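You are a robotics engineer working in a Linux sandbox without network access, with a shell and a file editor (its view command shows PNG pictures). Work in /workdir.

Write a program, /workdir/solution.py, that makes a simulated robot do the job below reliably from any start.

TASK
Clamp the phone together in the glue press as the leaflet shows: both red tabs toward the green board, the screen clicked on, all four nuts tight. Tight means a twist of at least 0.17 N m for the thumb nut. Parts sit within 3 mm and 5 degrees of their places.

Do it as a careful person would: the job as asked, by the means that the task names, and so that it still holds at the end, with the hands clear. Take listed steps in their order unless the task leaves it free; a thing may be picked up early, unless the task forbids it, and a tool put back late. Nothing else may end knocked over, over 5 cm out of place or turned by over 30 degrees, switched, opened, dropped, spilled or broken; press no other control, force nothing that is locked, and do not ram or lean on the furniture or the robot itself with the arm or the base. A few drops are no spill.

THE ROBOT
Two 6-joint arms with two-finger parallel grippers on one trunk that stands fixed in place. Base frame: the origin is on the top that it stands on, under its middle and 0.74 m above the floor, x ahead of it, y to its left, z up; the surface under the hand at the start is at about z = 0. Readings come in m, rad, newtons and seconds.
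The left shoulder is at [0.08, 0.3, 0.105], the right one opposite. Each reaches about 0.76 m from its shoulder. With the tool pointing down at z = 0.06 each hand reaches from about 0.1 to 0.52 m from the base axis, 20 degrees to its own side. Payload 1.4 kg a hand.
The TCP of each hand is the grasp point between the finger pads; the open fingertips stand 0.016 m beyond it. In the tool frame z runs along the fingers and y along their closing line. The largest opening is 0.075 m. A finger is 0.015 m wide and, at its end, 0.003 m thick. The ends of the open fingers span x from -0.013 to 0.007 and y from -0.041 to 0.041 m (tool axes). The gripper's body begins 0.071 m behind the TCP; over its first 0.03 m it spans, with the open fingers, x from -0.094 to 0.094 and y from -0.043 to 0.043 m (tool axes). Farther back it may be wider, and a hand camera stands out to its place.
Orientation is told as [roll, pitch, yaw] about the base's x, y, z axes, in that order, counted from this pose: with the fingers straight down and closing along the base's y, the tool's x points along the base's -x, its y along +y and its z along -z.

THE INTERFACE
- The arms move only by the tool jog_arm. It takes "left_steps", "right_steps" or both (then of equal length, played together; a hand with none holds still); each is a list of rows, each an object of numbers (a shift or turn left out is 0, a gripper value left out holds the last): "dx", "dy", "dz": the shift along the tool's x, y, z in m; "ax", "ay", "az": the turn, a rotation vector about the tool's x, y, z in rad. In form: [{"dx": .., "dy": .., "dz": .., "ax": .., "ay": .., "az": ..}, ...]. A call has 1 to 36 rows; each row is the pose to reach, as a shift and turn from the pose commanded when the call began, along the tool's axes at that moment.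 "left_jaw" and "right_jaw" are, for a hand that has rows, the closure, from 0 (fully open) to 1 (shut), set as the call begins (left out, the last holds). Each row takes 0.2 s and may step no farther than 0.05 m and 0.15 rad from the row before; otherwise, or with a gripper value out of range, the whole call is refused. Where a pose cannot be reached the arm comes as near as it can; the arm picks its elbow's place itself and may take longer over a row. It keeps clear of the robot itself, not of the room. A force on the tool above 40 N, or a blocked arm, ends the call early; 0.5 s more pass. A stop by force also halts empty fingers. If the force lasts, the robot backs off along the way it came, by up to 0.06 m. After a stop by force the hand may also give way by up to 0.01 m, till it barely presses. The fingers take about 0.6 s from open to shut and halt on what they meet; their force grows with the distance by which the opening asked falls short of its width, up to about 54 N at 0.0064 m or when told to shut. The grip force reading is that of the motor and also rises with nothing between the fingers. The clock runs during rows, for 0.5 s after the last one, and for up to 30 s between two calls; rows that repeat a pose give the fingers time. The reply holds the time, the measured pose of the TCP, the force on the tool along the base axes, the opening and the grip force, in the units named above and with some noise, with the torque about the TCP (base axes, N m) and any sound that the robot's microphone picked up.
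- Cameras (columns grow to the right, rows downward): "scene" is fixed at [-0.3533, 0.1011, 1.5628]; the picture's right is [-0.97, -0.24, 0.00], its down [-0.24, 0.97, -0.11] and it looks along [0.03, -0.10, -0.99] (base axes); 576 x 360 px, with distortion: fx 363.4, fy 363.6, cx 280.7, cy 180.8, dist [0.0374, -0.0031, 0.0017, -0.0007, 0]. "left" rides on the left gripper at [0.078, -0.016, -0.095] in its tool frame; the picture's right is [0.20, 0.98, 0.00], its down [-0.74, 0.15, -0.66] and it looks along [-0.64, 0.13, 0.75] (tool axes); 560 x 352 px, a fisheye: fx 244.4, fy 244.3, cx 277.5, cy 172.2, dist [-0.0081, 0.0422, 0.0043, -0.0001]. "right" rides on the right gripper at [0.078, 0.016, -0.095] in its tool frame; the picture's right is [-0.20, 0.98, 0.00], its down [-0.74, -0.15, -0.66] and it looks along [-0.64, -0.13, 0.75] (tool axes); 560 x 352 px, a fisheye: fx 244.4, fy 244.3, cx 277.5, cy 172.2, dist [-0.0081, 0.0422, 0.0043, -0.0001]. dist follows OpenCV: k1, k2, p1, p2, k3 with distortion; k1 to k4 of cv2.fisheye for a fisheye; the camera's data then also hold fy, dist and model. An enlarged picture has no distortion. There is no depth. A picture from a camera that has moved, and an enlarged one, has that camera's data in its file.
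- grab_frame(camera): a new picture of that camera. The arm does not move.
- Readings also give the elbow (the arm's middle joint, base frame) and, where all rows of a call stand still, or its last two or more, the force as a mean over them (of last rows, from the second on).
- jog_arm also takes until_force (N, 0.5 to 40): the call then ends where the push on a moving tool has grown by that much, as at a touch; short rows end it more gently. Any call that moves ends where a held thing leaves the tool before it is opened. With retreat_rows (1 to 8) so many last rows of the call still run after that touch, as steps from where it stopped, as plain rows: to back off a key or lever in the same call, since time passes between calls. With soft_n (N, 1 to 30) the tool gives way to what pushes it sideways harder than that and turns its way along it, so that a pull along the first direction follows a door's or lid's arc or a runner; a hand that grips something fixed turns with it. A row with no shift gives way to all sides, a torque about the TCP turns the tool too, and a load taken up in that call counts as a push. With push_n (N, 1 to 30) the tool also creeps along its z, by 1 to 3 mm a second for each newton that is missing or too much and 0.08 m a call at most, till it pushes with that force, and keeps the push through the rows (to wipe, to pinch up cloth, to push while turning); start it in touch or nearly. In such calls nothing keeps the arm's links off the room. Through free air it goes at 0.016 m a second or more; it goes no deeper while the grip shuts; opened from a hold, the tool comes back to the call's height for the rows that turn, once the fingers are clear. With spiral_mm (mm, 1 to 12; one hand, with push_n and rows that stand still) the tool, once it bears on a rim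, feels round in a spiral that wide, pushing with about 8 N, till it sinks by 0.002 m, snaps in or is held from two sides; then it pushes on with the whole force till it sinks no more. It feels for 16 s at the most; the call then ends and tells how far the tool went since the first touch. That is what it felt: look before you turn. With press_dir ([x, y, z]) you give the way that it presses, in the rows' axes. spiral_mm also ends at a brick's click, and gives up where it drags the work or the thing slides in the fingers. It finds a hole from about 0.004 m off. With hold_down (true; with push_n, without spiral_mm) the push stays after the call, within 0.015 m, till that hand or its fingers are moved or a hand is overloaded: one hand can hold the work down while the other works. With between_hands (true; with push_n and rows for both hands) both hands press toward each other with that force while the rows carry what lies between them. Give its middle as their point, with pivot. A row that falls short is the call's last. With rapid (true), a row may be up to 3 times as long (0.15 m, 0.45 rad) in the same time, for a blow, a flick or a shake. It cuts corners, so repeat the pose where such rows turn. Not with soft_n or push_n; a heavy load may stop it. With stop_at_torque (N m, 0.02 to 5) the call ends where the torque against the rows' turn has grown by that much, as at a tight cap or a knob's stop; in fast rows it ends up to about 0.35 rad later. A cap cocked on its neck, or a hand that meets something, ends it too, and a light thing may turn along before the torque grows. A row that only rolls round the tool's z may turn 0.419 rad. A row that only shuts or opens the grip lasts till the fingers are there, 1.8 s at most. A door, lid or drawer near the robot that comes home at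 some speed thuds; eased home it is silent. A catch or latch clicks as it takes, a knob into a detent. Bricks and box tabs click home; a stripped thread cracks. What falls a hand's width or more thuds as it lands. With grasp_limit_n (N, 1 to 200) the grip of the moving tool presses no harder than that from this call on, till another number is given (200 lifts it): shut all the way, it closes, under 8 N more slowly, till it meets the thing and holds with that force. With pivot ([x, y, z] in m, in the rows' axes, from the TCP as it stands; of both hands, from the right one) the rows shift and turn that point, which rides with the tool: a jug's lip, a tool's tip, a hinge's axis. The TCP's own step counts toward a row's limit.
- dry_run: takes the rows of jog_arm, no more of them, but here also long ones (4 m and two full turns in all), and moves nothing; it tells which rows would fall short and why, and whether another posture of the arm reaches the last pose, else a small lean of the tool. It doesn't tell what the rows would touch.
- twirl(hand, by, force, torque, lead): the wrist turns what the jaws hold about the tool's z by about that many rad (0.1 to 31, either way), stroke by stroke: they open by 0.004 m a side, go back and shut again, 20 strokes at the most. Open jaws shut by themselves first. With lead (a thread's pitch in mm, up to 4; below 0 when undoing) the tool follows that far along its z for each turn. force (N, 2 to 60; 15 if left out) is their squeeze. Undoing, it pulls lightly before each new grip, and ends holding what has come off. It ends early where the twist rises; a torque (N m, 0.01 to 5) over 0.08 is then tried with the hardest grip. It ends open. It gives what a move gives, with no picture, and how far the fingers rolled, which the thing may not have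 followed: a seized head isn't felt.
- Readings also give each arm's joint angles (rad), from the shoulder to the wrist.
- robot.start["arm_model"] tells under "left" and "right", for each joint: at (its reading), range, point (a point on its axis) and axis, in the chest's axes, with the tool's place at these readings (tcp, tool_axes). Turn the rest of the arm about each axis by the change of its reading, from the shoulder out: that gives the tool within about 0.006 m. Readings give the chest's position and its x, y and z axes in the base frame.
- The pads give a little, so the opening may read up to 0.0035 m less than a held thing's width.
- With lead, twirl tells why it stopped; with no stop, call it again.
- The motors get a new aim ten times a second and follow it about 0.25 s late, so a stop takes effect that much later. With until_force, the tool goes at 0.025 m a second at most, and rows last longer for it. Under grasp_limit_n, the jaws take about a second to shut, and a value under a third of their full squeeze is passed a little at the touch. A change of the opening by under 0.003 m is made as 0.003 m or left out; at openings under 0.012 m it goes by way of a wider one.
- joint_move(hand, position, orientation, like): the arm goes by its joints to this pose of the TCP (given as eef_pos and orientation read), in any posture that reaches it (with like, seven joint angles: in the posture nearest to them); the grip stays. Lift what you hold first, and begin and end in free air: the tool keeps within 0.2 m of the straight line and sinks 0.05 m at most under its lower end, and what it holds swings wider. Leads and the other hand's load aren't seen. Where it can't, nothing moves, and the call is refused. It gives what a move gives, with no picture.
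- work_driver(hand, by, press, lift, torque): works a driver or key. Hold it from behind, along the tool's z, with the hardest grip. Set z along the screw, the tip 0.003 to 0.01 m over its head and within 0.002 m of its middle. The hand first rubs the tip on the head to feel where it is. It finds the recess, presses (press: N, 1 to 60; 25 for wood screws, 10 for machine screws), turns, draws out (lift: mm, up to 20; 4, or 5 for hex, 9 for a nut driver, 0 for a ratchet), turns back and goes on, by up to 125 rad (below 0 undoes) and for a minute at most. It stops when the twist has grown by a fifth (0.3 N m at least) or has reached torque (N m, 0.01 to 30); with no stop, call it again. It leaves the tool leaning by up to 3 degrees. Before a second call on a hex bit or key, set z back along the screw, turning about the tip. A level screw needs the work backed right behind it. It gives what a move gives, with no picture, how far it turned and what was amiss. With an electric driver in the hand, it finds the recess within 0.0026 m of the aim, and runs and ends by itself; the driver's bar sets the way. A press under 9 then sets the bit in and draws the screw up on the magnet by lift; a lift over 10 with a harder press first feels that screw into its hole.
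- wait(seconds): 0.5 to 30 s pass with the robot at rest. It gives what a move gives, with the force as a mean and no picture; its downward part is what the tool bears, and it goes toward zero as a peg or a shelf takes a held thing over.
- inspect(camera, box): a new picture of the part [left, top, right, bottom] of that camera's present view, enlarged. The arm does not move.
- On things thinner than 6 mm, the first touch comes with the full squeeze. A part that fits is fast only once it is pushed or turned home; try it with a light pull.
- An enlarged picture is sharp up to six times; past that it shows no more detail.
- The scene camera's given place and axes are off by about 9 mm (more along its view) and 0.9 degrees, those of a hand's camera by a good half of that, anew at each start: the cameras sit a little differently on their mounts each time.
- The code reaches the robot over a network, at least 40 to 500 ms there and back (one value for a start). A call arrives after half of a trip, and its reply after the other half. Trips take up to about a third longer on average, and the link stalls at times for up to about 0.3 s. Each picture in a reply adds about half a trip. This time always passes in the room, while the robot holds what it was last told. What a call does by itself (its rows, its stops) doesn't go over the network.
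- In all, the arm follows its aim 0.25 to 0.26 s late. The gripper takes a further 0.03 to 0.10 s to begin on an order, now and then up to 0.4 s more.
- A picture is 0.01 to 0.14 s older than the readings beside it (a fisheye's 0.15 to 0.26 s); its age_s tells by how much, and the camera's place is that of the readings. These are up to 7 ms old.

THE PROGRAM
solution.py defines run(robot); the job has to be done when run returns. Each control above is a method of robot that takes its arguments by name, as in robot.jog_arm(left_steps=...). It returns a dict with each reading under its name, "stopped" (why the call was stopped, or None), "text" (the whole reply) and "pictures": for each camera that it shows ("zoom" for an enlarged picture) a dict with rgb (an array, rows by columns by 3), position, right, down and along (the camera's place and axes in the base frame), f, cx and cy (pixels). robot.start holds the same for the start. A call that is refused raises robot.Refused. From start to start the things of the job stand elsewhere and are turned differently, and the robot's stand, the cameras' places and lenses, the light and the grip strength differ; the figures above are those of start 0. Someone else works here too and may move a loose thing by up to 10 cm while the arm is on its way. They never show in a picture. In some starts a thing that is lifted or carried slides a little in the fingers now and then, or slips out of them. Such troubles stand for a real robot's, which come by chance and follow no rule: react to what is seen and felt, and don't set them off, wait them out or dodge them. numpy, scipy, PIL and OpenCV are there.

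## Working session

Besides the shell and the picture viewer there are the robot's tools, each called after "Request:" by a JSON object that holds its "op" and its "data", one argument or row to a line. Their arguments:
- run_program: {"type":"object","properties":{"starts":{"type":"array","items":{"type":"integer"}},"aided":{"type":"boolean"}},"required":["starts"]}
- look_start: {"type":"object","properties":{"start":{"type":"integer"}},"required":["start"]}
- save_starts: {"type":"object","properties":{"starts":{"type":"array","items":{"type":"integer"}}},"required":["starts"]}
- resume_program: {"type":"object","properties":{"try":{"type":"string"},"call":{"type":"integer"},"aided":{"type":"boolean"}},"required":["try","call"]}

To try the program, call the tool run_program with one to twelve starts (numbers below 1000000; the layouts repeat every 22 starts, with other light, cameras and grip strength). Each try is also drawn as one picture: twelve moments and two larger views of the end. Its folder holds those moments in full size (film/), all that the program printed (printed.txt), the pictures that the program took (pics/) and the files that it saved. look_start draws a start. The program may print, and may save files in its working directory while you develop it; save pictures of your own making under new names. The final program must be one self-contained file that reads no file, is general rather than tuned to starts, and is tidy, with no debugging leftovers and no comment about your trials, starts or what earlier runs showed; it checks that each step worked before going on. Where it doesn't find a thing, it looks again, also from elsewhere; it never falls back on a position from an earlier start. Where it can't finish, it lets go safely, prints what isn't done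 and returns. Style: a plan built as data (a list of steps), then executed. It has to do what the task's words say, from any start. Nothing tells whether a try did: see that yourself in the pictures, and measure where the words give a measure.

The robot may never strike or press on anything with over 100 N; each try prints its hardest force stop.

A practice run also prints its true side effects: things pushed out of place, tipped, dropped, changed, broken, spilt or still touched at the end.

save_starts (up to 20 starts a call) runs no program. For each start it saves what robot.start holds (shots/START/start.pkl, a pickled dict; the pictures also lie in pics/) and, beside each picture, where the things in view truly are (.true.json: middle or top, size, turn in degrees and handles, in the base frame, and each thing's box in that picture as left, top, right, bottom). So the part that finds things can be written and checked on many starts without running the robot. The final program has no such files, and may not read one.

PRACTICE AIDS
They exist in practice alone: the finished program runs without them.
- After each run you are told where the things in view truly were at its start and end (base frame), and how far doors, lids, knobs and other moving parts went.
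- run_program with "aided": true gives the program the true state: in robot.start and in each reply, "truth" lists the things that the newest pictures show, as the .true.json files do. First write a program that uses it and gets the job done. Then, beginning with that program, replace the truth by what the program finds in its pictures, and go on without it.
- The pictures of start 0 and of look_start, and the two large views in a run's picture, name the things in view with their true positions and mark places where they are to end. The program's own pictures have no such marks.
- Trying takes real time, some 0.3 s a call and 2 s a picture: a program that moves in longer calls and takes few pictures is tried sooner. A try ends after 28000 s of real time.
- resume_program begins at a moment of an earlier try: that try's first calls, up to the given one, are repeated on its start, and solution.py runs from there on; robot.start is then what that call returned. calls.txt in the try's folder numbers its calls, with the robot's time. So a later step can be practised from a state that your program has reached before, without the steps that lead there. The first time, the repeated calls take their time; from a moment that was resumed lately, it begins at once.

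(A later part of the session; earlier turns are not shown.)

```bash
cd /workdir && cat dev/p2_parts.py dev/p3_vision.py
```

```text
# ---------------------------------------------------------------- the things of the job

SIGNS = tuple(itertools.product((1, -1), repeat=2))
STUD_X, STUD_Y, PIN_X, PIN_Y = 36.0, 47.05, 72.8, 22.0
PHONE_LENGTH, TIP = 124.0, 16.0


def peg(width, tip_width, x, y, bottom, neck, top, colour="steel", edges="upper"):
    shaft, tip = circle(width, x, y), circle(tip_width, x, y)
    return Solid(layers((shaft, bottom), (shaft, neck), (tip, top)), colour, edges)


def press_solids():
    yield slab(200, 125, 0, 12, 2.7, "blue", "upper")
    yield slab(92, 42.1, 12, 19.9, 1.2, "black")
    for sx, sy in SIGNS:
        yield mark(circle(9, 90 * sx, 53.1 * sy), 12.05, "steel")
        yield peg(4.6, 2.8, PIN_X * sx, PIN_Y * sy, 12, 19.1, 22.1)
        yield peg(5.5, 4.1, STUD_X * sx, STUD_Y * sy, 12, 58.35, 59.05)


def stop_solids():
    wall = [(-9.7, 0), (-9.7, 26), (8.3, 26), (10.2, 22), (10.2, 0)]
    ear = [(37.85, 0), (37.85, 26), (31.9, 26), (30, 22), (30, 0)]
    yield Solid([(x, y, z) for x in (-37.85, 37.85) for y, z in wall], "orange")
    for side in (1, -1):
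        yield Solid([(side * x, y, z) for y in (10.2, 22.1) for x, z in ear], "orange")
        yield mark(circle(5.6, side * PIN_Y, 0), 26, "hole")


def body_solids():
    yield prism(rectangle(PHONE_LENGTH, 58.6, round_by=8.15), 0, 1.3, "black", "none")
    for side in (1, -1):
        yield prism(rectangle(108, 2.2, y=28.2 * side), 0, 6.5, "steel", "none")
        yield prism(rectangle(2.2, 43, x=60.9 * side), 0, 6.5, "steel", "none")
    yield mark(rectangle(PHONE_LENGTH, 58.6, round_by=8.15), 6.5, "rim")
    yield mark(rectangle(119.6, 54.2, round_by=5.9), 6.5, "inside")
    yield mark(rectangle(33.5, 50.6, 39.05), 3.5, "green")


def battery_solids():
    yield prism(rectangle(65, 36.1), 0, 4.4, "black")
    yield mark(rectangle(14.2, 18.4, 25.4), 4.4, "red")


def screen_solids():
    yield prism(rectangle(PHONE_LENGTH, 58.1, round_by=7.6), 0, 1.9, "black")
    yield mark(rectangle(14.4, 18.35, 47), 2.1, "red")


def plate_solids():
    yield prism(rectangle(123, 58.1), 0, 6, "steel", "none")
    yield mark(rectangle(123, 58.1), 6, "grey")
    yield prism(circle(11.7), 6, 14.4, "black", "upper")
    yield peg(17.7, 15.7, 0, 0, 14.4, 25.4, 26.4, "black", "outline")


def bar_solids():
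    yield prism(rectangle(120, 17.8), 0, 10.1, "red")
    for side in (1, -1):
        yield mark(circle(7.3, side * STUD_Y, 0), 10.1, "hole")


def nut_solids():
    yield prism(circle(14), 0, 3.6, "steel", "none")
    yield prism(circle(23.6, sides=24), 3.6, 14, "brass")
    yield mark(circle(6.6), 14, "hole")


class Kind:
    """A sort of thing. Lengths are in mm, and the fingers close along the thing's own y.

    colours are those that it is found by; the first shows as a patch of about that area around
    spot. symmetry tells how often it fits in a full turn (0: round). The fingers squeeze it
    with that many newtons where it has that width, with their tips at that height over its foot.
    """

    def __init__(self, name, solids, colours, spot, area, symmetry, width=0.0, tips=0.0, squeeze=0.0,
                 round_grip=False, spacing=1.5):
        self.name, self.model = name, Model(list(solids), spacing)
        self.colours, self.spot, self.area = colours, np.array(spot) * MM, area * MM ** 2
        self.symmetry, self.round_grip = symmetry, round_grip
        self.width, self.tips, self.squeeze = width * MM, tips * MM, squeeze


PRESS = Kind("glue press", press_solids(), ("blue",), (0, 0, 12), 21000, 2, spacing=2.0)
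LEAFLET = Kind("leaflet", [Solid(layers((rectangle(420, 193), 0), (rectangle(420, 2), 265)), "grey")],
               ("grey",), (0, 0, 130), 80000, 2, spacing=6.0)
STOP = Kind("end stop", stop_solids(), ("orange",), (0, 2, 20), 2200, 1, 19.9, 8, 45)
BODY = Kind("phone body", body_solids(), ("green", "inside"), (39, 0, 3.5), 1100, 1, 58.6, 1.2, 25)
BATTERY = Kind("battery", battery_solids(), ("red", "black"), (25.4, 0, 4.4), 260, 1, 36.1, 0.8, 25)
SCREEN = Kind("screen", screen_solids(), ("red", "black"), (47, 0, 2), 260, 1, 58.1, -1.5, 20)
PAD = Kind("pad", [slab(122, 56.9, 0, 7.8, 1.5, "green")], ("green",), (0, 0, 7), 7000, 2, 56.9, 1.5, 15)
PLATE = Kind("pressure plate", plate_solids(), ("black", "grey"), (0, 0, 20), 330, 2, 17.7, 11, 45, True)
BAR = Kind("clamp bar", bar_solids(), ("red",), (0, 0, 8), 2400, 2, 17.8, 1.2, 50)
NUT = Kind("thumb nut", nut_solids(), ("brass",), (0, 0, 11), 500, 0, 23.6, 3, 30, True, spacing=1.0)
STOCK = {STOP: 2, BODY: 1, BATTERY: 1, SCREEN: 1, PAD: 1, PLATE: 1, BAR: 2, NUT: 4}


def finger_section(height, front, back, inner, outer, opening, side):
    return [(x, side * (opening / 2 + y), TIP - height) for x in (front, back) for y in (inner, outer)]


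@functools.lru_cache(maxsize=None)
def hand_model(opening, tips_only=False):
    """The gripper in its tool frame, opened by that many mm."""
    sections = [(0, 5.5, -4.3, 0.1, 2.2), (1, 6, -5.5, -0.2, 2.6), (21, 6.4, -23.3, 0.05, 5.9),
                (42, 8, -39, 1, 13), (62, 10, -66, 3, 23), (76, 12, -96, 3, 26)]
    solids = []
    for side in (1, -1):
        rings = [finger_section(*section, opening, side) for section in sections]
        solids.append(Solid(rings[0] + rings[1] + rings[2], "black", "upper"))
        if not tips_only:
            solids += [Solid(lower + upper, "black") for lower, upper in zip(rings[2:], rings[3:])]
    if tips_only:
        return Model(solids, 0.7)
    solids += [prism(rectangle(110, 124, -41), -100, -60, "black"), prism(circle(76, -44, sides=8), -220, -100, "black"),
               prism(rectangle(34, 64, 80), -116, -90, "black")]
    return Model(solids, 3.0)


# ---------------------------------------------------------------- pictures

HUES = {"red": (357, 13, 0.5), "orange": (24, 10, 0.6), "brass": (45, 11, 0.56),
        "green": (130, 35, 0.3), "blue": (224, 19, 0.27)}
SHADES = {*HUES, "black", "inside", "grey"}
TABLE_COLOUR = np.array([165, 155, 130], np.float32)


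def ramp(value, low, high):
    return np.clip((value - low) / (high - low), 0, 1)


class View:
    """One picture, with its colours scaled by balance, and where its camera stood."""

    def __init__(self, picture, pose, balance=1.0):
        self.image = cv2.GaussianBlur(picture["rgb"].astype(np.float32) * np.float32(balance), (0, 0), 0.7)
        self.f, self.centre = picture["f"], np.array([picture["cx"], picture["cy"]]) - 0.5
        self.fisheye = picture["dist"] if picture.get("model") == "fisheye" else None
        self.pose = pose
        self.size = np.array(self.image.shape[1::-1])
        self.hsv = cv2.cvtColor(self.image, cv2.COLOR_RGB2HSV)
        self.shades = {}

    def pixels(self, plane):
        """Pixels of points on the plane at unit distance before the camera."""
        if self.fisheye is not None:
            plane = fisheye_bend(plane, self.fisheye)
        return plane * self.f + self.centre

    def project(self, points):
        local = carry(inverse(self.pose), points)
        return self.pixels(local[..., :2] / np.maximum(local[..., 2:], 1e-4))

    def at_height(self, pixels, height):
        """The points at that height which these pixels show."""
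        plane = (pixels - self.centre) / self.f
        if self.fisheye is not None:
            table = np.tan(np.linspace(0, 1.4, 200))
            bent = fisheye_bend(table[:, None], self.fisheye)[:, 0]
            plane = unit(plane) * np.interp(norm(plane), bent, table)[..., None]
        rays = plane @ self.pose[:3, :2].T + self.pose[:3, 2]
        return self.pose[:3, 3] + rays * (height - self.pose[2, 3]) / np.minimum(rays[..., 2:], -1e-3)

    def scale(self, point):
        """Pixels to a metre of level ground near that point."""
        origin, *steps = self.project(point + MM * np.array([[0, 0, 0], [1, 0, 0], [0, 1, 0]]))
        return np.sqrt(abs(np.linalg.det(steps - origin))) / MM

    def shows(self, pixels, margin=2):
        inside = np.all((pixels > margin) & (pixels < self.size - 1 - margin), axis=-1)
        return inside if self.fisheye is None else inside & (norm(pixels - self.centre) < 1.12 * self.f)

    def shade(self, colour):
        """How much each pixel looks like that colour, from 0 to 1."""
        if colour not in self.shades:
            hue, saturation, value = np.moveaxis(self.hsv, 2, 0)
            if colour in HUES:
                middle, spread, least = HUES[colour]
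                shade = (ramp(np.abs(wrapped(hue - middle, 360)), spread * 1.2, spread * 0.8)
                         * ramp(saturation, least - 0.08, least + 0.08) * ramp(value, 18, 30))
            elif colour == "black":
                shade = ramp(value, 75, 50) * ramp(saturation * value, 24, 14)
            elif colour == "inside":
                shade = ramp(value, 105, 75) * ramp(saturation * value, 40, 25)
            elif colour == "grey":
                warmth = (self.image[..., 0] - self.image[..., 2]) / np.maximum(value, 1)
                shade = ramp(value, 60, 85) * ramp(saturation, 0.3, 0.2) * ramp(warmth, 0.14, 0.08)
            else:
                shade = (ramp(np.abs(hue - 42), 30, 20) * ramp(np.abs(saturation - 0.27), 0.22, 0.16)
                         * ramp(value, 45, 65))
            self.shades[colour] = shade.astype(np.float32)
        return self.shades[colour]


def camera_pose(picture):
    return frame(picture["position"], nearest_rotation(np.c_[picture["right"], picture["down"], picture["along"]]))


def colour_balance(picture):
    """The scaling that gives the table in this picture its standard colour."""
    view = View(picture, camera_pose(picture))
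    pixels = view.project(table_grid(0.01))
    pixels = pixels[view.shows(pixels)][None]
    (hue, saturation, value), colours = sample(view.hsv, pixels)[0].T, sample(view.image, pixels)[0]
    warm = (np.abs(hue - 45) < 45) & (saturation < 0.5) & (value > 0.6 * np.percentile(value, 70))
    return TABLE_COLOUR / np.median(colours[warm] if warm.sum() > 50 else colours, axis=0)


def table_grid(step):
    """Points on the part of the table where the hands can work."""
    x, y = np.meshgrid(np.arange(0.05, 0.5, step), np.arange(-0.55, 0.55 + step / 2, step))
    return np.c_[x.ravel(), y.ravel(), np.zeros(x.size)]


def fisheye_bend(plane, dist):
    radius = np.maximum(norm(plane), 1e-9)
    angle = np.arctan(radius)
    return plane * (angle * np.polyval([*dist[::-1], 1], angle ** 2) / radius)[..., None]


def sample(image, pixels):
    pixels = pixels.astype(np.float32)
    return cv2.remap(image, pixels[..., 0], pixels[..., 1], cv2.INTER_LINEAR, borderMode=cv2.BORDER_REPLICATE)


def first_hits(camera, plane, scene):
    """Depth and colour of what the rays through these points meet first; scene holds (model, pose)."""
    rays = np.c_[plane, np.ones(len(plane))]
    depth, colour = np.full(len(rays), np.inf), np.full(len(rays), "", "U8")
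    for model, pose in scene:
        local = inverse(pose) @ camera
        eye, turned = local[:3, 3], rays @ local[:3, :3].T
        near = np.flatnonzero(norm(np.cross(unit(turned), model.middle - eye)) < model.radius)
        if len(near):
            way, met = model.cast(eye, turned[near])
            closer = way < depth[near]
            depth[near[closer]], colour[near[closer]] = way[closer], met[closer]
    return depth, colour


def visible_edges(view, model, pose, scene):
    """The model's edge points that the view should show: index, place and outward normal."""
    local = inverse(view.pose) @ pose
    eye = inverse(local)[:3, 3]
    facing = [np.sum(n * unit(eye - model.points), 1) for n in model.normals]
    index = np.flatnonzero(np.where(model.rim, facing[0] > 0.15, (facing[0] > 0) != (facing[1] > 0)))
    points = carry(local, model.points[index])
    plane = points[:, :2] / np.maximum(points[:, 2:], 1e-4)
    keep = (points[:, 2] > 0.02) & view.shows(view.pixels(plane), 4)
    index, points, plane = index[keep], points[keep], plane[keep]

    def seen(directions):
        turned = directions @ local[:3, :3].T
        return turned[:, :2] - plane * turned[:, 2:]

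    along = seen(model.tangents[index])
    normal = unit(along[:, ::-1] * [1, -1])
    inward = np.where((facing[0][index] > 0)[:, None], model.inward[0][index], model.inward[1][index])
    normal *= -np.sign(np.sum(normal * seen(inward), 1))[:, None]
    side = normal * 2.5 / view.f
    depth, colour = first_hits(view.pose, np.vstack([plane, plane + side, plane - side]), [(model, pose)])
    depth, colour = depth.reshape(3, -1), colour.reshape(3, -1)
    keep = (depth[0] > points[:, 2] - 1.5 * MM) & (norm(along) > 0.2)
    keep &= model.rim[index] & (colour[1] != model.colours[index]) | ~model.rim[index] & (
        (colour[1] != model.colours[index]) & (depth[1] > points[:, 2] - 8 * MM))
    if scene:
        depth, colour = first_hits(view.pose, np.vstack([plane + 2 * side, plane - 2 * side]), scene)
        keep &= depth.reshape(2, -1).min(0) > points[:, 2] - 1.5 * MM
        keep &= colour[:len(plane)] != model.colours[index]
    return index[keep], plane[keep], normal[keep]


def match_edges(view, model, pose, scene, reach):
    """Looks up to reach pixels across each visible edge point for that edge in the picture.

    Gives the points' indices, their normals, how far out the edge lies and how clear it is.
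    """
    index, plane, normal = visible_edges(view, model, pose, scene)
    if not len(index):
        return index, normal, np.zeros(0), np.zeros(0)
    steps = np.arange(-reach - 4, reach + 5)
    pixels = view.pixels(plane[:, None] + normal[:, None] * steps[:, None] / view.f)
    profile = sample(view.image, pixels)
    change = np.zeros(profile.shape[:2])
    change[:, 1:-1] = norm(profile[:, 2:] - profile[:, :-2]) / 2
    score = change / (change + 0.08 * norm(profile) + 3)
    for colour in set(model.colours[index]) & SHADES:
        rows = model.colours[index] == colour
        shade = sample(view.shade(colour), pixels[rows])
        fall = np.zeros(shade.shape)
        fall[:, 4:-4] = (shade[:, :-8] + shade[:, 1:-7] + shade[:, 2:-6]
                         - shade[:, 8:] - shade[:, 7:-1] - shade[:, 6:-2]) / 3
        score[rows] *= (0.12 if reach > 4 else 0.5) + np.maximum(fall, 0)
    peak = (change >= np.roll(change, 1, 1)) & (change > np.roll(change, -1, 1)) & (change > 1.5)
    score *= peak * view.shows(pixels, 1) * (np.abs(steps) <= reach) * np.exp(-0.5 * (steps / reach) ** 2)
    rows, best = np.arange(len(index)), np.clip(score.argmax(1), 1, len(steps) - 2)
    before, at, after = (change[rows, best + k] for k in (-1, 0, 1))
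    offset = steps[best] + np.clip(0.5 * (before - after) / np.minimum(before - 2 * at + after, -1e-6), -0.5, 0.5)
    return index, normal, offset, np.minimum(score[rows, best] / 0.25, 1)


class Fit:
    """A fitted pose, with the share and number of edge points that agree, and its information matrix."""

    def __init__(self, pose, support, count, information):
        self.pose, self.support, self.count, self.information = pose, support, count, information


def fit_pose(views, model, start, spread, scene=(), reaches=(12, 6, 3, 2), expected=None):
    """Moves the model from start until its edges lie on the pictures' edges.

    spread is how far the pose may lie from the expected one: six standard deviations along the
    outer axes, or a covariance matrix.
    """
    pose, expected = start, start if expected is None else expected
    prior = np.linalg.inv(spread) if np.ndim(spread) == 2 else np.diag(1 / np.square(spread))
    for reach in reaches:
        slopes, offsets, clarity = [], [], []
        for view in views:
            index, normal, offset, clear = match_edges(view, model, pose, scene, reach)
            world = carry(pose, model.points[index])
            local = carry(inverse(view.pose), world)
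            pull = np.c_[normal, -np.sum(normal * local[:, :2], 1) / local[:, 2]] * view.f / local[:, 2:]
            pull = pull @ view.pose[:3, :3].T
            slopes.append(np.c_[pull, np.cross(world - pose[:3, 3], pull)])
            offsets.append(offset)
            clarity.append(clear)
        slopes, offsets, clarity = np.vstack(slopes), np.concatenate(offsets), np.concatenate(clarity)
        step, rest = np.zeros(6), offsets
        for width in np.geomspace(reach * 1.5, max(1.2, reach * 0.35), 6):
            weight = clarity * np.maximum(1 - (rest / width) ** 2, 0) ** 2 / max(1.0, reach * 0.4) ** 2
            information = slopes.T @ (slopes * weight[:, None])
            step = np.linalg.solve(information + prior, slopes.T @ (weight * offsets) + prior @ gap(expected, pose))
            rest = offsets - slopes @ step
        pose = nudged(pose, step)
    agree = (np.abs(rest) < 1.3) & (clarity > 0.25)
    return Fit(pose, agree.sum() / max(len(agree), 1), int(agree.sum()), information)


def likeness(view, kind, pose, scene, probe, shifts=np.zeros((1, 2))):
    """How well the kind's colours end at its edges, from -1 to 1, for each shift in the picture."""
    index, plane, normal = visible_edges(view, kind.model, pose, scene)
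    across = normal * max(1.5 / view.f, probe / norm(pose[:3, 3] - view.pose[:3, 3]))
    total = np.zeros(len(shifts))
    for colour in kind.colours:
        rows = np.flatnonzero(kind.model.colours[index] == colour)
        rows = rows[::len(rows) // 50 + 1]
        if len(rows) > 5:
            inner, outer = (sample(view.shade(colour), view.pixels(plane[rows] + side * across[rows]) + shifts[:, None])
                            for side in (-1, 1))
            total += (inner - outer).mean(1)
    return total / len(kind.colours)


def patches(view, kind):
    """The outlines of patches that have the kind's first colour and about its size."""
    mask = (view.shade(kind.colours[0]) > 0.5).astype(np.uint8)
    count, labels, stats, centres = cv2.connectedComponentsWithStats(mask)
    for label in 1 + np.flatnonzero(stats[1:, cv2.CC_STAT_AREA] > 15):
        point = view.at_height(centres[label], kind.spot[2])
        area = stats[label, cv2.CC_STAT_AREA] / view.scale(point) ** 2
        if -0.05 < point[0] < 0.7 and abs(point[1]) < 0.8 and 0.25 < area / kind.area < 5:
            yield cv2.convexHull(np.argwhere(labels == label)[:, ::-1].astype(np.int32))


def guesses(view, kind, outline, height, scene):
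    """Level poses at that height for a thing whose spot lies within the outline, best first."""
    step = max(2 * MM, kind.model.radius / 22)
    middle = view.at_height(outline[:, 0].mean(0), height + kind.spot[2])
    stride = max(1, int(step * view.scale(middle)))
    mask = cv2.fillConvexPoly(np.zeros(view.size[::-1], np.uint8), outline, 1)
    places = np.vstack([np.argwhere(mask[::stride, ::stride])[:, ::-1] * stride, outline[:1, 0]]).astype(float)
    turns = np.arange(0, 2 * np.pi / kind.symmetry, 2 * step / kind.model.radius) if kind.symmetry else [0.0]
    found = []
    for yaw in turns:
        scores = likeness(view, kind, flat(*middle, yaw) @ frame(-kind.spot), scene, 1.3 * step,
                          places - view.project(middle))
        for _ in range(STOCK.get(kind, 1)):
            best = scores.argmax()
            point = view.at_height(places[best], height + kind.spot[2])
            found.append((scores[best], flat(*point, yaw) @ frame(-kind.spot)))
            scores = np.where(norm(places - places[best]) < 8 * stride, -1, scores)
    return [pose for score, pose in sorted(found, key=lambda pair: -pair[0]) if score > 0.25]


def refit(view, kind, pose, scene, shift, turn, tilt=None):
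    """Fits a thing that lies within about that shift and turn of the pose; None if it isn't there."""
    tilt = turn if tilt is None else tilt
    distance = norm(pose[:3, 3] - view.pose[:3, 3])
    reach = int(np.clip(1.5 * np.hypot(shift, turn * kind.model.radius) * view.f / distance, 4, 40))
    reaches = [r for r in (reach, reach * 2 // 3, reach // 3) if r > 3] + [3, 2]
    spread = [shift] * 3 + [tilt, tilt, turn if kind.symmetry else 0.001]
    fit = fit_pose([view], kind.model, pose, spread, scene, reaches)
    fit.likeness = likeness(view, kind, fit.pose, scene, 1.5 * MM)[0]
    return fit if fit.support > 0.5 and fit.count > 15 and fit.likeness > 0.35 else None


def alike(kind, pose, other, shift, turn):
    """Whether two poses of a thing are the same but for that shift and turn."""
    step = gap(pose, other)
    yaw = wrapped(yaw_of(pose) - yaw_of(other), 2 * np.pi / kind.symmetry) if kind.symmetry else 0
    return norm(step[:3]) < shift and abs(yaw) < turn and norm(pose[:3, 2] - other[:3, 2]) < turn


def detect(view, kind, scene, height=6 * MM):
    """Fits of the things of this kind that the view shows, best first."""
    found = []
    for outline in patches(view, kind):
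        tried = []
        for pose in guesses(view, kind, outline, height, scene):
            if len(tried) < 2 + STOCK.get(kind, 1) and not any(alike(kind, pose, other, 0.012, 0.35) for other in tried):
                tried.append(pose)
                found.append(refit(view, kind, pose, scene, 4 * MM, 0.07))
    kept = []
    for fit in sorted(filter(None, found), key=lambda fit: -fit.support - fit.likeness):
        if all(clearance(kind.model, fit.pose, kind.model, other.pose) > -2.5 * MM
               and norm(gap(fit.pose, other.pose)[:2]) > 0.014 for other in kept):
            kept.append(fit)
    return kept
```

```bash
cd /workdir && cat dev/p4_arm.py dev/p5_bench.py
```

```text
# ---------------------------------------------------------------- one arm

JOINTS = [0, 1, 3, 4, 5, 6]
FRICTION = np.array([0.003, 0.006, 0.006, 0.008, 0.011, 0.012])
SHAKE = np.array([0.008, 0.012, 0.012, 0.026, 0.03, 0.03])
# Joint offsets, joint gains, the arm's base and the camera's mount.
ERROR_SPREAD = np.r_[[0.03] * 6, [0.01] * 6, 0.03, 0.03, 0.001, 0.002, 0.002, 0.015, [0.006] * 3, [0.015] * 3]
SIGHTING_NOISE = np.diag(np.square([0.0005] * 3 + [0.003] * 3))
LEVER = np.array([1, 1, 1, 0.05, 0.05, 0.05])
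ROW_KEYS = ("dx", "dy", "dz", "ax", "ay", "az")


class Arm:
    """An arm's kinematics, the errors of its readings, and its plain moves.

    Joint angles are always readings. chain gives the pose that is read with them; camera and tool
    give the true poses, as far as the errors are known.
    """

    def __init__(self, robot, hand):
        start, model = robot.start, robot.start["arm_model"][hand]
        chest = np.array(start["chest position"])
        self.robot, self.hand, self.side = robot, hand, 1 if hand == "left" else -1
        self.points, self.axes = np.array(model["point"])[JOINTS] + chest, unit(np.array(model["axis"])[JOINTS])
        self.home = np.array(model["at"])[JOINTS]
        self.lowest, self.highest = (np.array(model["range"])[JOINTS] + [0.04, -0.04]).T
        self.lowest[2] = 0.6
        self.tcp = frame(model["tcp"] + chest, nearest_rotation(np.array(model["tool_axes"]).T))
        self.read(start)
        self.command = self.chain(self.joints)[0]
        self.mount = inverse(self.command) @ camera_pose(start["pictures"][hand])
        self.fingers = inverse(self.mount)
        self.balance = colour_balance(start["pictures"][hand])
        self.aside = np.array([1.3 * self.side * self.axes[0, 2], -0.15, 1.85, 1.35, np.pi / 2, 0])
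        self.sightings, self.load, self.calibrated = [], None, False
        self.set_errors(np.zeros(len(ERROR_SPREAD)))

    # Kinematics

    def chain(self, joints):
        """The pose that is read at these joint angles, and its slope by each of them."""
        turned, shift, points, axes = np.eye(3), np.zeros(3), np.zeros((6, 3)), np.zeros((6, 3))
        for k, change in enumerate(joints - self.home):
            points[k], axes[k] = turned @ self.points[k] + shift, turned @ self.axes[k]
            turned = turned @ rotation(self.axes[k] * change)
            shift = points[k] - turned @ self.points[k]
        pose = frame(shift, turned) @ self.tcp
        return pose, np.vstack([np.cross(axes, pose[:3, 3] - points).T, axes.T])

    def set_errors(self, errors):
        self.errors = errors
        self.base, self.true_mount = nudged(np.eye(4), errors[12:18]), self.mount @ nudged(np.eye(4), errors[18:])

    def flange(self, joints):
        pose, slopes = self.chain(joints + self.errors[:6] + self.errors[6:12] * (joints - self.home))
        return self.base @ pose, slopes

    def camera(self, joints=None):
        return self.flange(self.joints if joints is None else joints)[0] @ self.true_mount

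    def tool(self, joints=None):
        return self.camera(joints) @ self.fingers

    def azimuth(self, point):
        return np.arctan2(*(point - self.points[0])[1::-1])

    def nearest(self, goal, seed=None):
        """The joint angles that bring the tool as near to the pose as their ranges allow."""
        if seed is None:
            azimuth = self.azimuth(goal[:3, 3] - 0.044 * goal[:3, 0])
            roll = wrapped(yaw_of(goal[:3, :3] @ DOWN) - azimuth)
            seed = np.array([azimuth * self.axes[0, 2], 0.5, 1.4, 1.2, np.pi / 2, roll * self.axes[5, 2]])
        joints, to_tool = np.clip(seed, self.lowest, self.highest), self.true_mount @ self.fingers
        for _ in range(16):
            flange, slopes = self.flange(joints)
            miss, slopes = gap(goal, flange @ to_tool) * LEVER, slopes * LEVER[:, None]
            for _ in range(3):
                step = np.linalg.solve(slopes.T @ slopes + 1e-6 * np.eye(6), slopes.T @ miss)
                held = (joints <= self.lowest) & (step < -1e-9) | (joints >= self.highest) & (step > 1e-9)
                if not held.any():
                    break
                slopes[:, held] = 0
            joints = np.clip(joints + step / max(1, np.abs(step).max() / 0.4), self.lowest, self.highest)
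            if np.abs(step).max() < 2e-4:
                break
        return joints

    def solve(self, goal, seed=None):
        """The joint angles for a true pose of the tool, or None where it is out of reach."""
        joints = self.nearest(goal, seed)
        return joints if norm(gap(goal, self.tool(joints)) * LEVER) < 0.15 * MM else None

    def learn(self, seen, information, press):
        """Refines the errors from a fit of the press, made with the camera where it is believed to be."""
        weight = np.linalg.inv(4 * np.linalg.inv(information + np.eye(6)) + SIGHTING_NOISE)
        self.sightings.append((self.joints, inverse(self.camera()) @ seen, weight))
        self.relearn(press)

    def relearn(self, press):
        for _ in range(3):
            normal, pull = np.diag(ERROR_SPREAD ** -2.0), -self.errors / ERROR_SPREAD ** 2
            for joints, relative, weight in self.sightings:
                flange, slopes = self.flange(joints)
                camera = flange @ self.true_mount
                seen = camera @ relative
                slopes = moving_with(seen[:3, 3], flange) @ slopes
                slopes = np.hstack([slopes, slopes * (joints - self.home), moving_with(seen[:3, 3], self.base),
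                                    moving_with(seen[:3, 3], camera) @ np.kron(np.eye(2), camera[:3, :3])])
                miss = gap(press, seen)
                weight = weight / max(1, miss @ weight @ miss / 20)
                normal, pull = normal + slopes.T @ weight @ slopes, pull + slopes.T @ weight @ miss
            self.set_errors(self.errors + np.linalg.solve(normal, pull))

    # Readings and pictures

    def read(self, reply):
        """Takes the joint angles from a reply, sharpened by its finer reading of the pose."""
        self.reply, self.opening = reply, reply[self.hand + "_gripper_width"]
        joints = np.array(reply[self.hand + "_joint angles"])[JOINTS]
        axes = Rotation.from_euler("xyz", reply[self.hand + "_orientation"]).as_matrix() @ DOWN
        pose, slopes = self.chain(joints)
        trust = np.array([8, 8, 8, 0.7, 0.7, 0.7])
        miss, slopes = gap(frame(reply[self.hand + "_eef_pos"], axes), pose) * trust, slopes * trust[:, None]
        self.joints = joints + np.linalg.solve(slopes.T @ slopes + np.eye(6), slopes.T @ miss)
        return reply

    def look(self, points=None):
        """A picture from this hand: all that it sees, or enlarged around the points."""
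        if points is None:
            picture = self.robot.grab_frame(camera=self.hand)["pictures"][self.hand]
            return View(picture, self.camera(), self.balance)
        whole = View(self.robot.start["pictures"][self.hand], self.camera())
        local = carry(inverse(whole.pose), points)
        plane = np.clip(local[:, :2] / np.maximum(local[:, 2:], 1e-3), -1.0, 1.0)
        middle, half = (plane.max(0) + plane.min(0)) / 2, max(0.15, np.ptp(plane, axis=0).max() / 2 * 1.06)
        low, high = whole.pixels(middle + np.array([[-half, 0], [half, 0]]))
        row = np.clip((low[1] + high[1]) / 2, 8, whole.size[1] - 8)
        box = np.clip([low[0], row - 8, high[0], row + 8], 0, np.tile(whole.size, 2))
        picture = self.robot.inspect(camera=self.hand, box=[int(round(edge)) for edge in box])["pictures"]["zoom"]
        return View(picture, self.camera(), self.balance)

    def body(self, joints=None):
        """The hand and what it holds, as (model, pose) pairs."""
        tool = self.tool(joints)
        held = [(self.load.kind.model, tool @ self.load.pose)] if self.load else []
        return [(hand_model(round(self.opening / MM)), tool)] + held

    # Moves

    def play(self, path, **options):
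        """Commands each of these joint angles for a row. Returns whether no stop ended that."""
        poses = [self.chain(joints)[0] for joints in path]
        rows = []
        for before, pose in zip([self.command] + poses, poses):
            step = gap(pose, before)
            count = int(max(norm(step[:3]) / 0.047, norm(step[3:]) / 0.145)) + 1
            rows += [nudged(before, step * (k + 1) / count) for k in range(count)]
        for first in range(0, len(rows), 36):
            steps = [gap(inverse(self.command) @ pose, np.eye(4)) for pose in rows[first:first + 36]]
            options[self.hand + "_steps"] = [dict(zip(ROW_KEYS, map(float, step))) for step in steps]
            self.read(self.robot.jog_arm(**options))
            self.command = rows[first:first + 36][-1]
            if self.reply["stopped"]:
                self.forget_command()
                return False
        return True

    def forget_command(self):
        """After a move that the robot ended by itself, its command is taken to be where it stands."""
        self.command = self.chain(self.joints)[0]

    def jaw(self, opening, **options):
        return {self.hand + "_jaw": float(np.clip(1 - opening / 0.075, 0, 1)), **options}

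    def settle(self, goal, shake=SHAKE, tolerance=0.6 * MM, tries=3):
        """Comes to rest at these joint angles, with a dying shake that frees the joints' friction."""
        swings = [goal + shake * size * (-1) ** k for k, size in enumerate(np.linspace(1, 0.28, 6))]
        for _ in range(tries):
            if not self.play([joints for joints in swings for _ in range(2)] + [goal] * 3):
                raise Trouble("the hand met something")
            miss = gap(self.chain(goal)[0], self.chain(self.joints)[0])
            size = norm(miss * LEVER)
            self.command = nudged(self.command, -miss * np.interp(size, [0.5 * MM, 2 * MM], [0.3, 0.9]))
            if size < tolerance:
                return


# ---------------------------------------------------------------- the bench: what lies where

CRUISE = 0.078
MAST = Model([prism(circle(90, sides=12), 0, 600, "black")], 6.0)


class Thing:
    """A part and its pose. Once it sits in its place in the press, it is done."""

    def __init__(self, kind, pose, doubt=4 * MM):
        self.kind, self.pose, self.doubt, self.done = kind, pose, doubt, False


class Bench:
    """Both arms, and what is known about the things on the table."""

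    def __init__(self, robot):
        self.robot = robot
        self.arms = [Arm(robot, hand) for hand in HANDS]
        self.overview = robot.start["pictures"]["scene"]
        self.scene_pose, self.scene_balance = camera_pose(self.overview), colour_balance(self.overview)
        self.press, self.leaflet, self.things, self.survey_views = None, None, [], []

    def scene(self, *left_out, arm=None):
        """All that is known to stand on the table, and that arm's hand, as (model, pose) pairs."""
        fixed = [(thing.kind.model, thing.pose) for thing in (self.press, self.leaflet, *self.things)
                 if thing and thing not in left_out]
        return fixed + (arm.body() if arm else [])

    # Getting about

    def room(self, arm, joints):
        """How far the hand and its load keep from the tall things."""
        tall = [(MAST, np.eye(4))] + ([(LEAFLET.model, self.leaflet.pose)] if self.leaflet else [])
        return min(clearance(*own, *other) for own in arm.body(joints) for other in tall)

    def aloft(self, arm, joints, height=CRUISE):
        """The joint angles that lift the hand straight up until all of it is at that height."""
        for _ in range(3):
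            lack = height - min(carry(pose, model.corners)[:, 2].min() for model, pose in arm.body(joints))
            if lack < MM:
                break
            joints = arm.nearest(raised(arm.tool(joints), lack), joints)
        return joints

    def route(self, arm, goal):
        """Joint angles that lead up, across and down to the goal, clear of the tall things."""
        first, last = self.aloft(arm, arm.joints), self.aloft(arm, goal)
        wanted = min(0.02, self.room(arm, first) - 2 * MM, self.room(arm, last) - 2 * MM)

        def moved(joints, radius):
            tool = arm.tool(joints)
            outward = np.r_[tool[:2, 3] - arm.points[0, :2], 0]
            return arm.nearest(frame(unit(outward) * radius - outward) @ tool, joints)

        best = None
        for vias in ([], *([moved(first, radius), moved(last, radius)] for radius in (0.32, 0.24, 0.16))):
            corners = [first, *vias, last]
            across = [self.aloft(arm, joints) for a, b in zip(corners, corners[1:]) for joints in between(arm, a, b)]
            room = min(self.room(arm, joints) for joints in across)
            if best is None or room > best[0]:
                best = room, across
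            if room >= wanted:
                break
        rise, sink = between(arm, arm.joints, first, 0.025), between(arm, last, goal, 0.025)
        return rise + best[1] + sink

    def travel(self, arm, goal, **options):
        """Takes the hand to these joint angles, with the other arm out of the way."""
        for other in self.arms:
            if other is not arm:
                self.park(other)
        self.drive(arm, goal, **options)

    def drive(self, arm, goal, **options):
        for _ in range(2):
            arrived = arm.play(self.route(arm, goal) + [goal] * 3, **options)
            if arrived and norm(gap(arm.tool(goal), arm.tool()) * LEVER) < 0.012:
                return
            arm.forget_command()
        raise Trouble(f"the {arm.hand} arm did not get through")

    def park(self, arm):
        if np.abs(arm.joints - arm.aside).max() > 0.1:
            self.drive(arm, arm.aside)

    def viewpoints(self, arm, point, distances=(0.24,), margin=0.03):
        """Joint angles from which the hand's camera sees the point, clear of the fingers."""
        camera = inverse(arm.fingers)
        sight = camera[:3, :3] @ [0, -np.sin(0.3), np.cos(0.3)]
        for distance, turn, lean, roll in itertools.product(distances, (0, 0.7, -0.7, 1.4, -1.4), (0.1, 0.35, 0.6),
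                                                            (0, 0.3, -0.3)):
            axes = (rotation((0, 0, arm.azimuth(point))) @ rotation((roll, -lean, 0)) @ rotation((0, 0, turn)) @ DOWN)
            pose = frame(point - axes @ (camera[:3, 3] + distance * sight), axes)
            joints = arm.solve(pose) if (axes @ sight)[2] < -0.6 else None
            if joints is not None and self.aloft(arm, joints) is joints and self.room(arm, joints) > margin:
                yield joints

    # Getting to know the press and the arms

    def scene_view(self, points):
        """The scene camera's picture, enlarged around the points."""
        whole = View(self.overview, self.scene_pose)
        pixels = whole.project(points)
        box = np.clip(np.r_[pixels.min(0), pixels.max(0)], 0, np.tile(whole.size, 2))
        picture = self.robot.inspect(camera="scene", box=[int(edge) for edge in box])["pictures"]["zoom"]
        return View(picture, self.scene_pose, self.scene_balance)

    def find_press(self):
        fits = detect(View(self.overview, self.scene_pose, self.scene_balance), PRESS, (), 0)
        pose = fits[0].pose
        yaw = yaw_of(pose)
        self.press = Thing(PRESS, flat(*pose[:2, 3], 0, yaw if np.sin(yaw) < 0 else yaw + np.pi))
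        self.leaflet = Thing(LEAFLET, self.press.pose @ flat(y=0.33))

    def sight_press(self, arm, view, shift=1.5 * MM, turn=0.01):
        """Fits the press in a hand's picture and learns from it. Returns the pose that it was seen in."""
        fit = refit(view, PRESS, self.press.pose, self.scene(self.press, arm=arm), shift, turn)
        if fit:
            arm.learn(fit.pose, fit.information, self.press.pose)
        return fit and fit.pose

    def calibrate(self, arm):
        """Looks at the press from several sides, to learn the arm's errors and where its fingers are."""
        views, visited = [], []
        for _ in range(10):
            choices = list(self.viewpoints(arm, self.press.pose[:3, 3], (0.22, 0.28), 0.03 if arm.sightings else 0.07))
            if not visited:
                goal = min(choices, key=lambda joints: norm(joints - arm.joints))
            else:
                goal = max(choices, key=lambda joints: norm((np.array(visited) - joints) * [1, 2, 2, 2, 2, 0.6]).min()
                           - 0.1 * np.abs(joints - arm.joints).max())
            self.travel(arm, goal)
            visited.append(goal)
            views.append((arm.joints, arm.look()))
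            view = views[-1][1]
            if len(arm.sightings) < 2 or self.sight_press(arm, view, 5 * MM, 0.03) is None:
                for fit in detect(view, PRESS, arm.body(), 0)[:1]:
                    fit = refit(view, PRESS, fit.pose, arm.body(), 0.01, 0.05) or fit
                    turned = abs(wrapped(yaw_of(fit.pose) - yaw_of(self.press.pose))) > np.pi / 2
                    arm.learn(fit.pose @ flat(yaw=np.pi * turned), fit.information, self.press.pose)
            if len(arm.sightings) >= 7:
                break
        else:
            raise Trouble(f"the {arm.hand} camera does not find the press")
        if not any(other.calibrated for other in self.arms):
            self.anchor(arm)
        self.find_fingers(arm, [view for _, view in views])
        for joints, view in views:
            view.pose = arm.camera(joints)
            self.survey_views.append((view, arm.body(joints)))
        arm.calibrated = True

    def anchor(self, arm):
        """Moves the press, and all that was placed by it, to where this arm has found it."""
        shift = inverse(flat(*arm.base[:2, 3], 0, yaw_of(arm.base)))
        self.scene_pose = shift @ self.scene_pose
        for thing in (self.press, self.leaflet):
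            thing.pose = shift @ thing.pose
        arm.relearn(self.press.pose)

    def find_fingers(self, arm, views):
        """Fits the open fingertips, which stand still in the pictures while the background changes."""
        tips = hand_model(round(arm.opening / MM), tips_only=True)
        bright = np.percentile([view.image for view in views], 85, axis=0)
        camera = inverse(arm.fingers)
        still = View({**self.robot.start["pictures"][arm.hand], "rgb": bright}, camera)
        spread = [6 * MM] * 3 + [0.004] * 3
        fits = [fit_pose([still], tips, frame(np.multiply(shift, 7 * MM)), spread, (), (12, 8, 5, 3, 2), np.eye(4))
                for shift in itertools.product((0, 1, -1), repeat=3)]
        best = max(fits, key=lambda fit: fit.count)
        if best.support < 0.6:
            raise Trouble(f"the {arm.hand} camera does not show its fingers")
        sharp = arm.look(carry(arm.tool() @ best.pose, tips.corners))
        sharp.pose = camera
        fit = fit_pose([still, sharp], tips, best.pose, spread, (), (5, 3, 2), np.eye(4))
        arm.fingers = arm.fingers @ fit.pose


def between(arm, start, end, stride=0.04):
    """Joint angles on the straight way from start to end, a row apart; without the start."""
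    step = gap(arm.tool(end), arm.tool(start))
    turn = max(np.abs(end - start).max(), norm(step[3:]))
    count = int(max(norm(step[:3]) / stride, abs(end - start)[0] / 0.11, turn / 0.135)) + 1
    return [start + (end - start) * (k + 1) / count for k in range(count)]
```

```bash
cd /workdir && cat dev/wrap.py dev/build.sh dev/lab.py dev/e5.py dev/e6.py
```

```text
# ================= development wrapper (not part of the solution)
import pickle as _pk, time as _tm, os as _os, zlib as _zl, traceback as _tb
np.set_printoptions(precision=4, suppress=True, linewidth=170)
def _pack(r):
    r = dict(r)
    if r.get('pictures'):
        r['pictures'] = {k: {**p, 'rgb': cv2.imencode('.png', p['rgb'])[1]} for k, p in r['pictures'].items()}
    return r
def _unpack(r):
    r = dict(r)
    if r.get('pictures'):
        r['pictures'] = {k: {**p, 'rgb': cv2.imdecode(p['rgb'], 1)} for k, p in r['pictures'].items()}
    return r
class EndOfLog(BaseException): pass
class Logged:
    def __init__(s, robot, old=None, upto=None):
        s.real, s.old, s.upto, s.log, s.t0 = robot, old, upto, [], _tm.time()
        s.start = _unpack(old[0][2]) if old else robot.start
        s.Refused = getattr(robot, 'Refused', ValueError)
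        s.log.append(('start', {}, _pack(s.start), 0)); s.t = 0; s.last = s.start
    def __getattr__(s, name):
        def call(**kw):
            n = len(s.log)
            if s.old and n < len(s.old) and (s.upto is None or n <= s.upto):
                if s.old[n][0] != name: print('REPLAY DIVERGES at', n, name, s.old[n][0]); raise EndOfLog()
                s.log.append(s.old[n]); r = s.old[n][2]
                if isinstance(r, str): raise s.Refused(r)
                r = _unpack(r)
            elif s.real is None: raise EndOfLog()
            else:
                try: r = getattr(s.real, name)(**kw)
                except s.Refused as e:
                    s.log.append((name, kw, str(e), _tm.time() - s.t0)); print('#%d REFUSED' % n, e); raise
                s.log.append((name, kw, _pack(r), _tm.time() - s.t0))
            s.t = r.get('t', s.t)
            if 't' in r: s.last = r
            odd = [l for l in r.get('text', '').split('\n') if l and not l.startswith(('t:', 'left_', 'right_', 'chest', 'left joints', 'right joints'))]
            if (odd or r.get('stopped')) and name not in ('inspect', 'grab_frame'): print('#%d' % n, name, r.get('stopped'), ' | '.join(odd)[:400])
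            return r
        return call
    def save(s): _pk.dump(s.log, open('log.pkl', 'wb'))
def say(*a):
    print('[#%d t=%.0f r=%.0f]' % (len(ROBOT.log) - 1, ROBOT.t, _tm.time() - ROBOT.t0), *a)
def mm(step): return (np.asarray(step) * [1e3, 1e3, 1e3, 57.3, 57.3, 57.3]).round(2)
def logged_run(robot, job, old=None, upto=None):
    global ROBOT
    ROBOT = Logged(robot, old, upto)
    try: job(ROBOT)
    except EndOfLog: print('end of log')
    except Exception: _tb.print_exc(file=__import__('sys').stdout)
    finally:
        say('end')
        if robot is not None: ROBOT.save()
#!/bin/sh
cd /workdir; cat dev/p[0-9]*.py dev/wrap.py "$@" > solution.py; python -c "import ast;ast.parse(open('solution.py').read())"
"""development helpers (not part of the solution)"""
import os,pickle,sys,time,glob,json
_D=os.path.dirname(os.path.abspath(__file__))
for _f in sorted(glob.glob(_D+'/p[0-9]*.py')): exec(compile(open(_f).read(),_f,'exec'))
np.set_printoptions(precision=4,suppress=True,linewidth=170)
def overlay(view,items,scene=(),k=1,reach=3,gain=1.3):
    im=np.clip(view.image[:,:,::-1]*gain,0,255).astype(np.uint8);im=cv2.resize(im,None,fx=k,fy=k,interpolation=cv2.INTER_CUBIC)
    for m,T in items:
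        idx,n,off,cl=match_edges(view,m,T,[s for s in scene if s[1] is not T],reach)
        for p,o,c in zip(view.project(carry(T,m.points[idx])),off,cl):
            col=(0,255,0) if abs(o)<1.3 and c>.25 else (255,0,255)
            cv2.circle(im,tuple(((p+.5)*k*16-8).astype(int).tolist()),14,col,-1,cv2.LINE_AA,4)
    return im
def tile(ims,cols,out='/workdir/tmp/a.png',size=None):
    if size: ims=[cv2.resize(a,(size,int(size*a.shape[0]/a.shape[1])),interpolation=cv2.INTER_AREA) for a in ims]
    W=max(a.shape[1] for a in ims);rows=[]
    for i in range(0,len(ims),cols):
        r=ims[i:i+cols];row=np.zeros((max(a.shape[0] for a in r),W*cols,3),np.uint8)
        for j,a in enumerate(r): row[:a.shape[0],j*W:j*W+a.shape[1]]=a
        rows.append(row)
    cv2.imwrite(out,np.vstack(rows))
def fit_params(build,par,free,obs,iters=4,verbose=True):
    """obs: list of [views,pose,spread,scene,expected(,variant)]; refines free entries of dict par"""
    from scipy.spatial import cKDTree
    for it in range(iters):
        cache={}
        def get(var):
            if var not in cache:
                m=build(par,*var);D=[];key=lambda a:np.c_[a.points,a.normals[0]*1e-3+a.normals[1]*1e-3,a.owner]
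                for k in free:
                    q=dict(par);q[k]+=.01;m2=build(q,*var)
                    d,j=cKDTree(key(m2)).query(key(m));dd=(m2.points[j]-m.points)/.01
                    dd-=m.tangents*np.sum(dd*m.tangents,1)[:,None];dd[norm(dd)>3e-3]=0;D.append(dd)
                cache[var]=m,np.array(D)
            return cache[var]
        H=np.eye(len(free))*1.;g=np.zeros(len(free));R=[]
        for o in obs:
            views,T,sp,scene,ex=o[:5];m,D=get(tuple(o[5:]));f=fit_pose(views,m,T,sp,scene,(6,4,3,2),ex);o[1]=T=f.pose
            A=[];b=[];w=[]
            for v in views:
                idx,n,off,cl=match_edges(v,m,T,scene,8 if it<iters-3 else 3);W=carry(T,m.points[idx]);L=carry(inverse(v.pose),W)
                pull=(np.c_[n,-np.sum(n*L[:,:2],1)/L[:,2]]*v.f/L[:,2:])@v.pose[:3,:3].T
                A.append(np.c_[pull,np.cross(W-T[:3,3],pull),np.einsum('kni,ni->nk',D[:,idx],pull@T[:3,:3])]);b.append(off);w.append(cl/(1+(off/(3 if it<iters-3 else .8))**2))
            A=np.vstack(A);b=np.concatenate(b);w=np.concatenate(w);N=A.T@(A*w[:,None]);r=A.T@(w*b);P=np.diag(1/np.square(sp));N[:6,:6]+=P;r[:6]+=P@gap(ex,T)
            S=N[6:,:6]@np.linalg.inv(N[:6,:6]);H+=N[6:,6:]-S@N[:6,6:];g+=r[6:]-S@r[:6];R.append(np.abs(b[w>.1]))
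        d=np.linalg.solve(H,g)
        for k,x in zip(free,d): par[k]+=x
        if verbose and it in(0,iters-1): print('med %.3f'%np.median(np.concatenate(R)),' '.join('%s=%.2f(%.2f)'%(k,par[k],s) for k,s in zip(free,np.sqrt(np.diag(np.linalg.inv(H))))))
    return par
def ortho(view,T,z,xr,yr,k=8,gamma=.6,grid=10,plane='xy'):
    xs=np.arange(xr[0],xr[1],1/k)+.5/k;ys=np.arange(yr[1],yr[0],-1/k)-.5/k;X,Y=np.meshgrid(xs,ys);Z=np.full(X.shape,z)
    P=np.stack({'xy':[X,Y,Z],'xz':[X,Z,Y],'yz':[Z,X,Y]}[plane],-1)*MM
    im=(255*(np.clip(sample(view.image,view.project(carry(T,P))),0,255)/255)**gamma)[:,:,::-1].astype(np.uint8).copy()
    for x in range(-200,200,grid):
        u=int((x-xr[0])*k);v=int((yr[1]-x)*k)
        cv2.line(im,(u,0),(u,8),(0,255,255));cv2.putText(im,str(x),(u-8,20),0,.35,(0,255,255));cv2.line(im,(0,v),(8,v),(0,255,255));cv2.putText(im,str(x),(9,v+4),0,.35,(0,255,255))
        for y in range(-200,200,grid): cv2.circle(im,(u,int((yr[1]-y)*k)),1,(0,255,255),-1)
    return im
def job(robot):
    b = Bench(robot); b.find_press()
    try: print('can read', _os.path.getsize('/workdir/dev/wrap.py'), _os.getcwd())
    except Exception as e: print(e)
    for arm in b.arms: b.park(arm)
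    for y in (-0.36, 0.0, 0.36):
        b.scene_view(np.array([[x, y + d, 0] for x in (0.03, 0.55) for d in (-0.2, 0.2)]))
    b.scene_view(carry(b.leaflet.pose, LEAFLET.model.corners * [1.4, 1.8, 1]))
    for arm in sorted(b.arms, key=lambda a: -a.side * b.press.pose[1, 3]):
        b.calibrate(arm); say(arm.hand, 'errors', arm.errors.round(3), 'fingers', mm(gap(arm.mount @ arm.fingers, np.eye(4))))
        print('residuals', np.std([mm(gap(b.press.pose, arm.camera(q) @ r)) for q, r, w in arm.sightings], 0))
        goal = None
        for lean in (0, .2, .4, .6):
            goal = arm.solve(frame(b.press.pose[:3, 3] + [0, 0, 0.1], rotation((0, 0, arm.azimuth(b.press.pose[:3, 3]))) @ rotation((0, -lean, 0)) @ DOWN))
            if goal is not None: break
        b.travel(arm, goal); rng = np.random.default_rng(0)
        for k in range(3):
            g = goal + rng.normal(0, .004, 6); arm.settle(g, tries=1); print('settle', ((arm.joints - g) * 1e3).round(1), mm(gap(arm.tool(), arm.tool(g))))
        for sg in (1, -1):
            g = goal + sg * .04 * np.array([1, .5, -1, -.7, 1, 1]) - [0, .03, 0, .03, 0, 0]; arm.play([g] * 3); print('lag', ((arm.joints - g) * 1e3).round(1))
        for k in range(3):
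            g = goal + rng.normal(0, .004, 6); arm.play([g + SHAKE * 1.5 * s * (-1) ** k for k, s in enumerate(np.linspace(1, .2, 8))] + [g] * 3); print('quick', ((arm.joints - g) * 1e3).round(1), mm(gap(arm.tool(), arm.tool(g))))
        v = arm.look(carry(b.press.pose, PRESS.model.corners)); print('zoom', v.f, v.centre, mm(gap(b.sight_press(arm, v), b.press.pose)))
def run(robot): logged_run(robot, job)
def job(robot):
    b = Bench(robot); b.find_press(); arm = b.arms[1]; rng = np.random.default_rng(0); out = []
    for n in range(40):
        qs = []
        while len(qs) < 3:
            az = rng.uniform(-.3, 1.9); r = rng.uniform(.07, .34); p = np.r_[arm.points[0, :2] + r * np.array([np.cos(az), np.sin(az)]), rng.uniform(.018, .12)]
            q = arm.solve(frame(p, rotation((0, 0, az)) @ rotation((rng.normal(0, .15), rng.normal(0, .25), 0)) @ rotation((0, 0, rng.uniform(-2, 2))) @ DOWN))
            if q is not None and (r < .18 or norm(p[:2]) < .17): qs.append(q)
        steps = [dict(zip(ROW_KEYS, map(float, gap(inverse(arm.command) @ arm.chain(q)[0], np.eye(4))))) for q in qs[:1]]
        r = robot.real.dry_run(right_steps=steps); out.append((qs[0], r['text']))
        for q in qs[1:]:
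            r = robot.real.dry_run(right_steps=[dict(zip(ROW_KEYS, map(float, gap(inverse(arm.command) @ arm.chain(q)[0], np.eye(4)))))]); out.append((q, r['text']))
    print({k: v for k, v in r.items()}); _pk.dump(out, open('dry.pkl', 'wb'))
    goal = arm.solve(frame(b.press.pose[:3, 3] + [0, 0, 0.1], rotation((0, 0, .5)) @ DOWN)); b.drive(arm, goal)
    d = np.array([1, 1, -1, 1, 1, 1]) * np.array([.6, .6, .6, 1, 1, 1]); x = 0; R = []
    for sg, n in ((1, 9), (-1, 14), (1, 8)):
        for k in range(n):
            arm.play([goal + d * (x + sg * .001 * (j + 1)) for j in range(5)]); x += sg * .005; R.append(((arm.joints - goal - d * x) * 1e3).round(1))
    print(np.array(R))
def run(robot): logged_run(robot, job)
```

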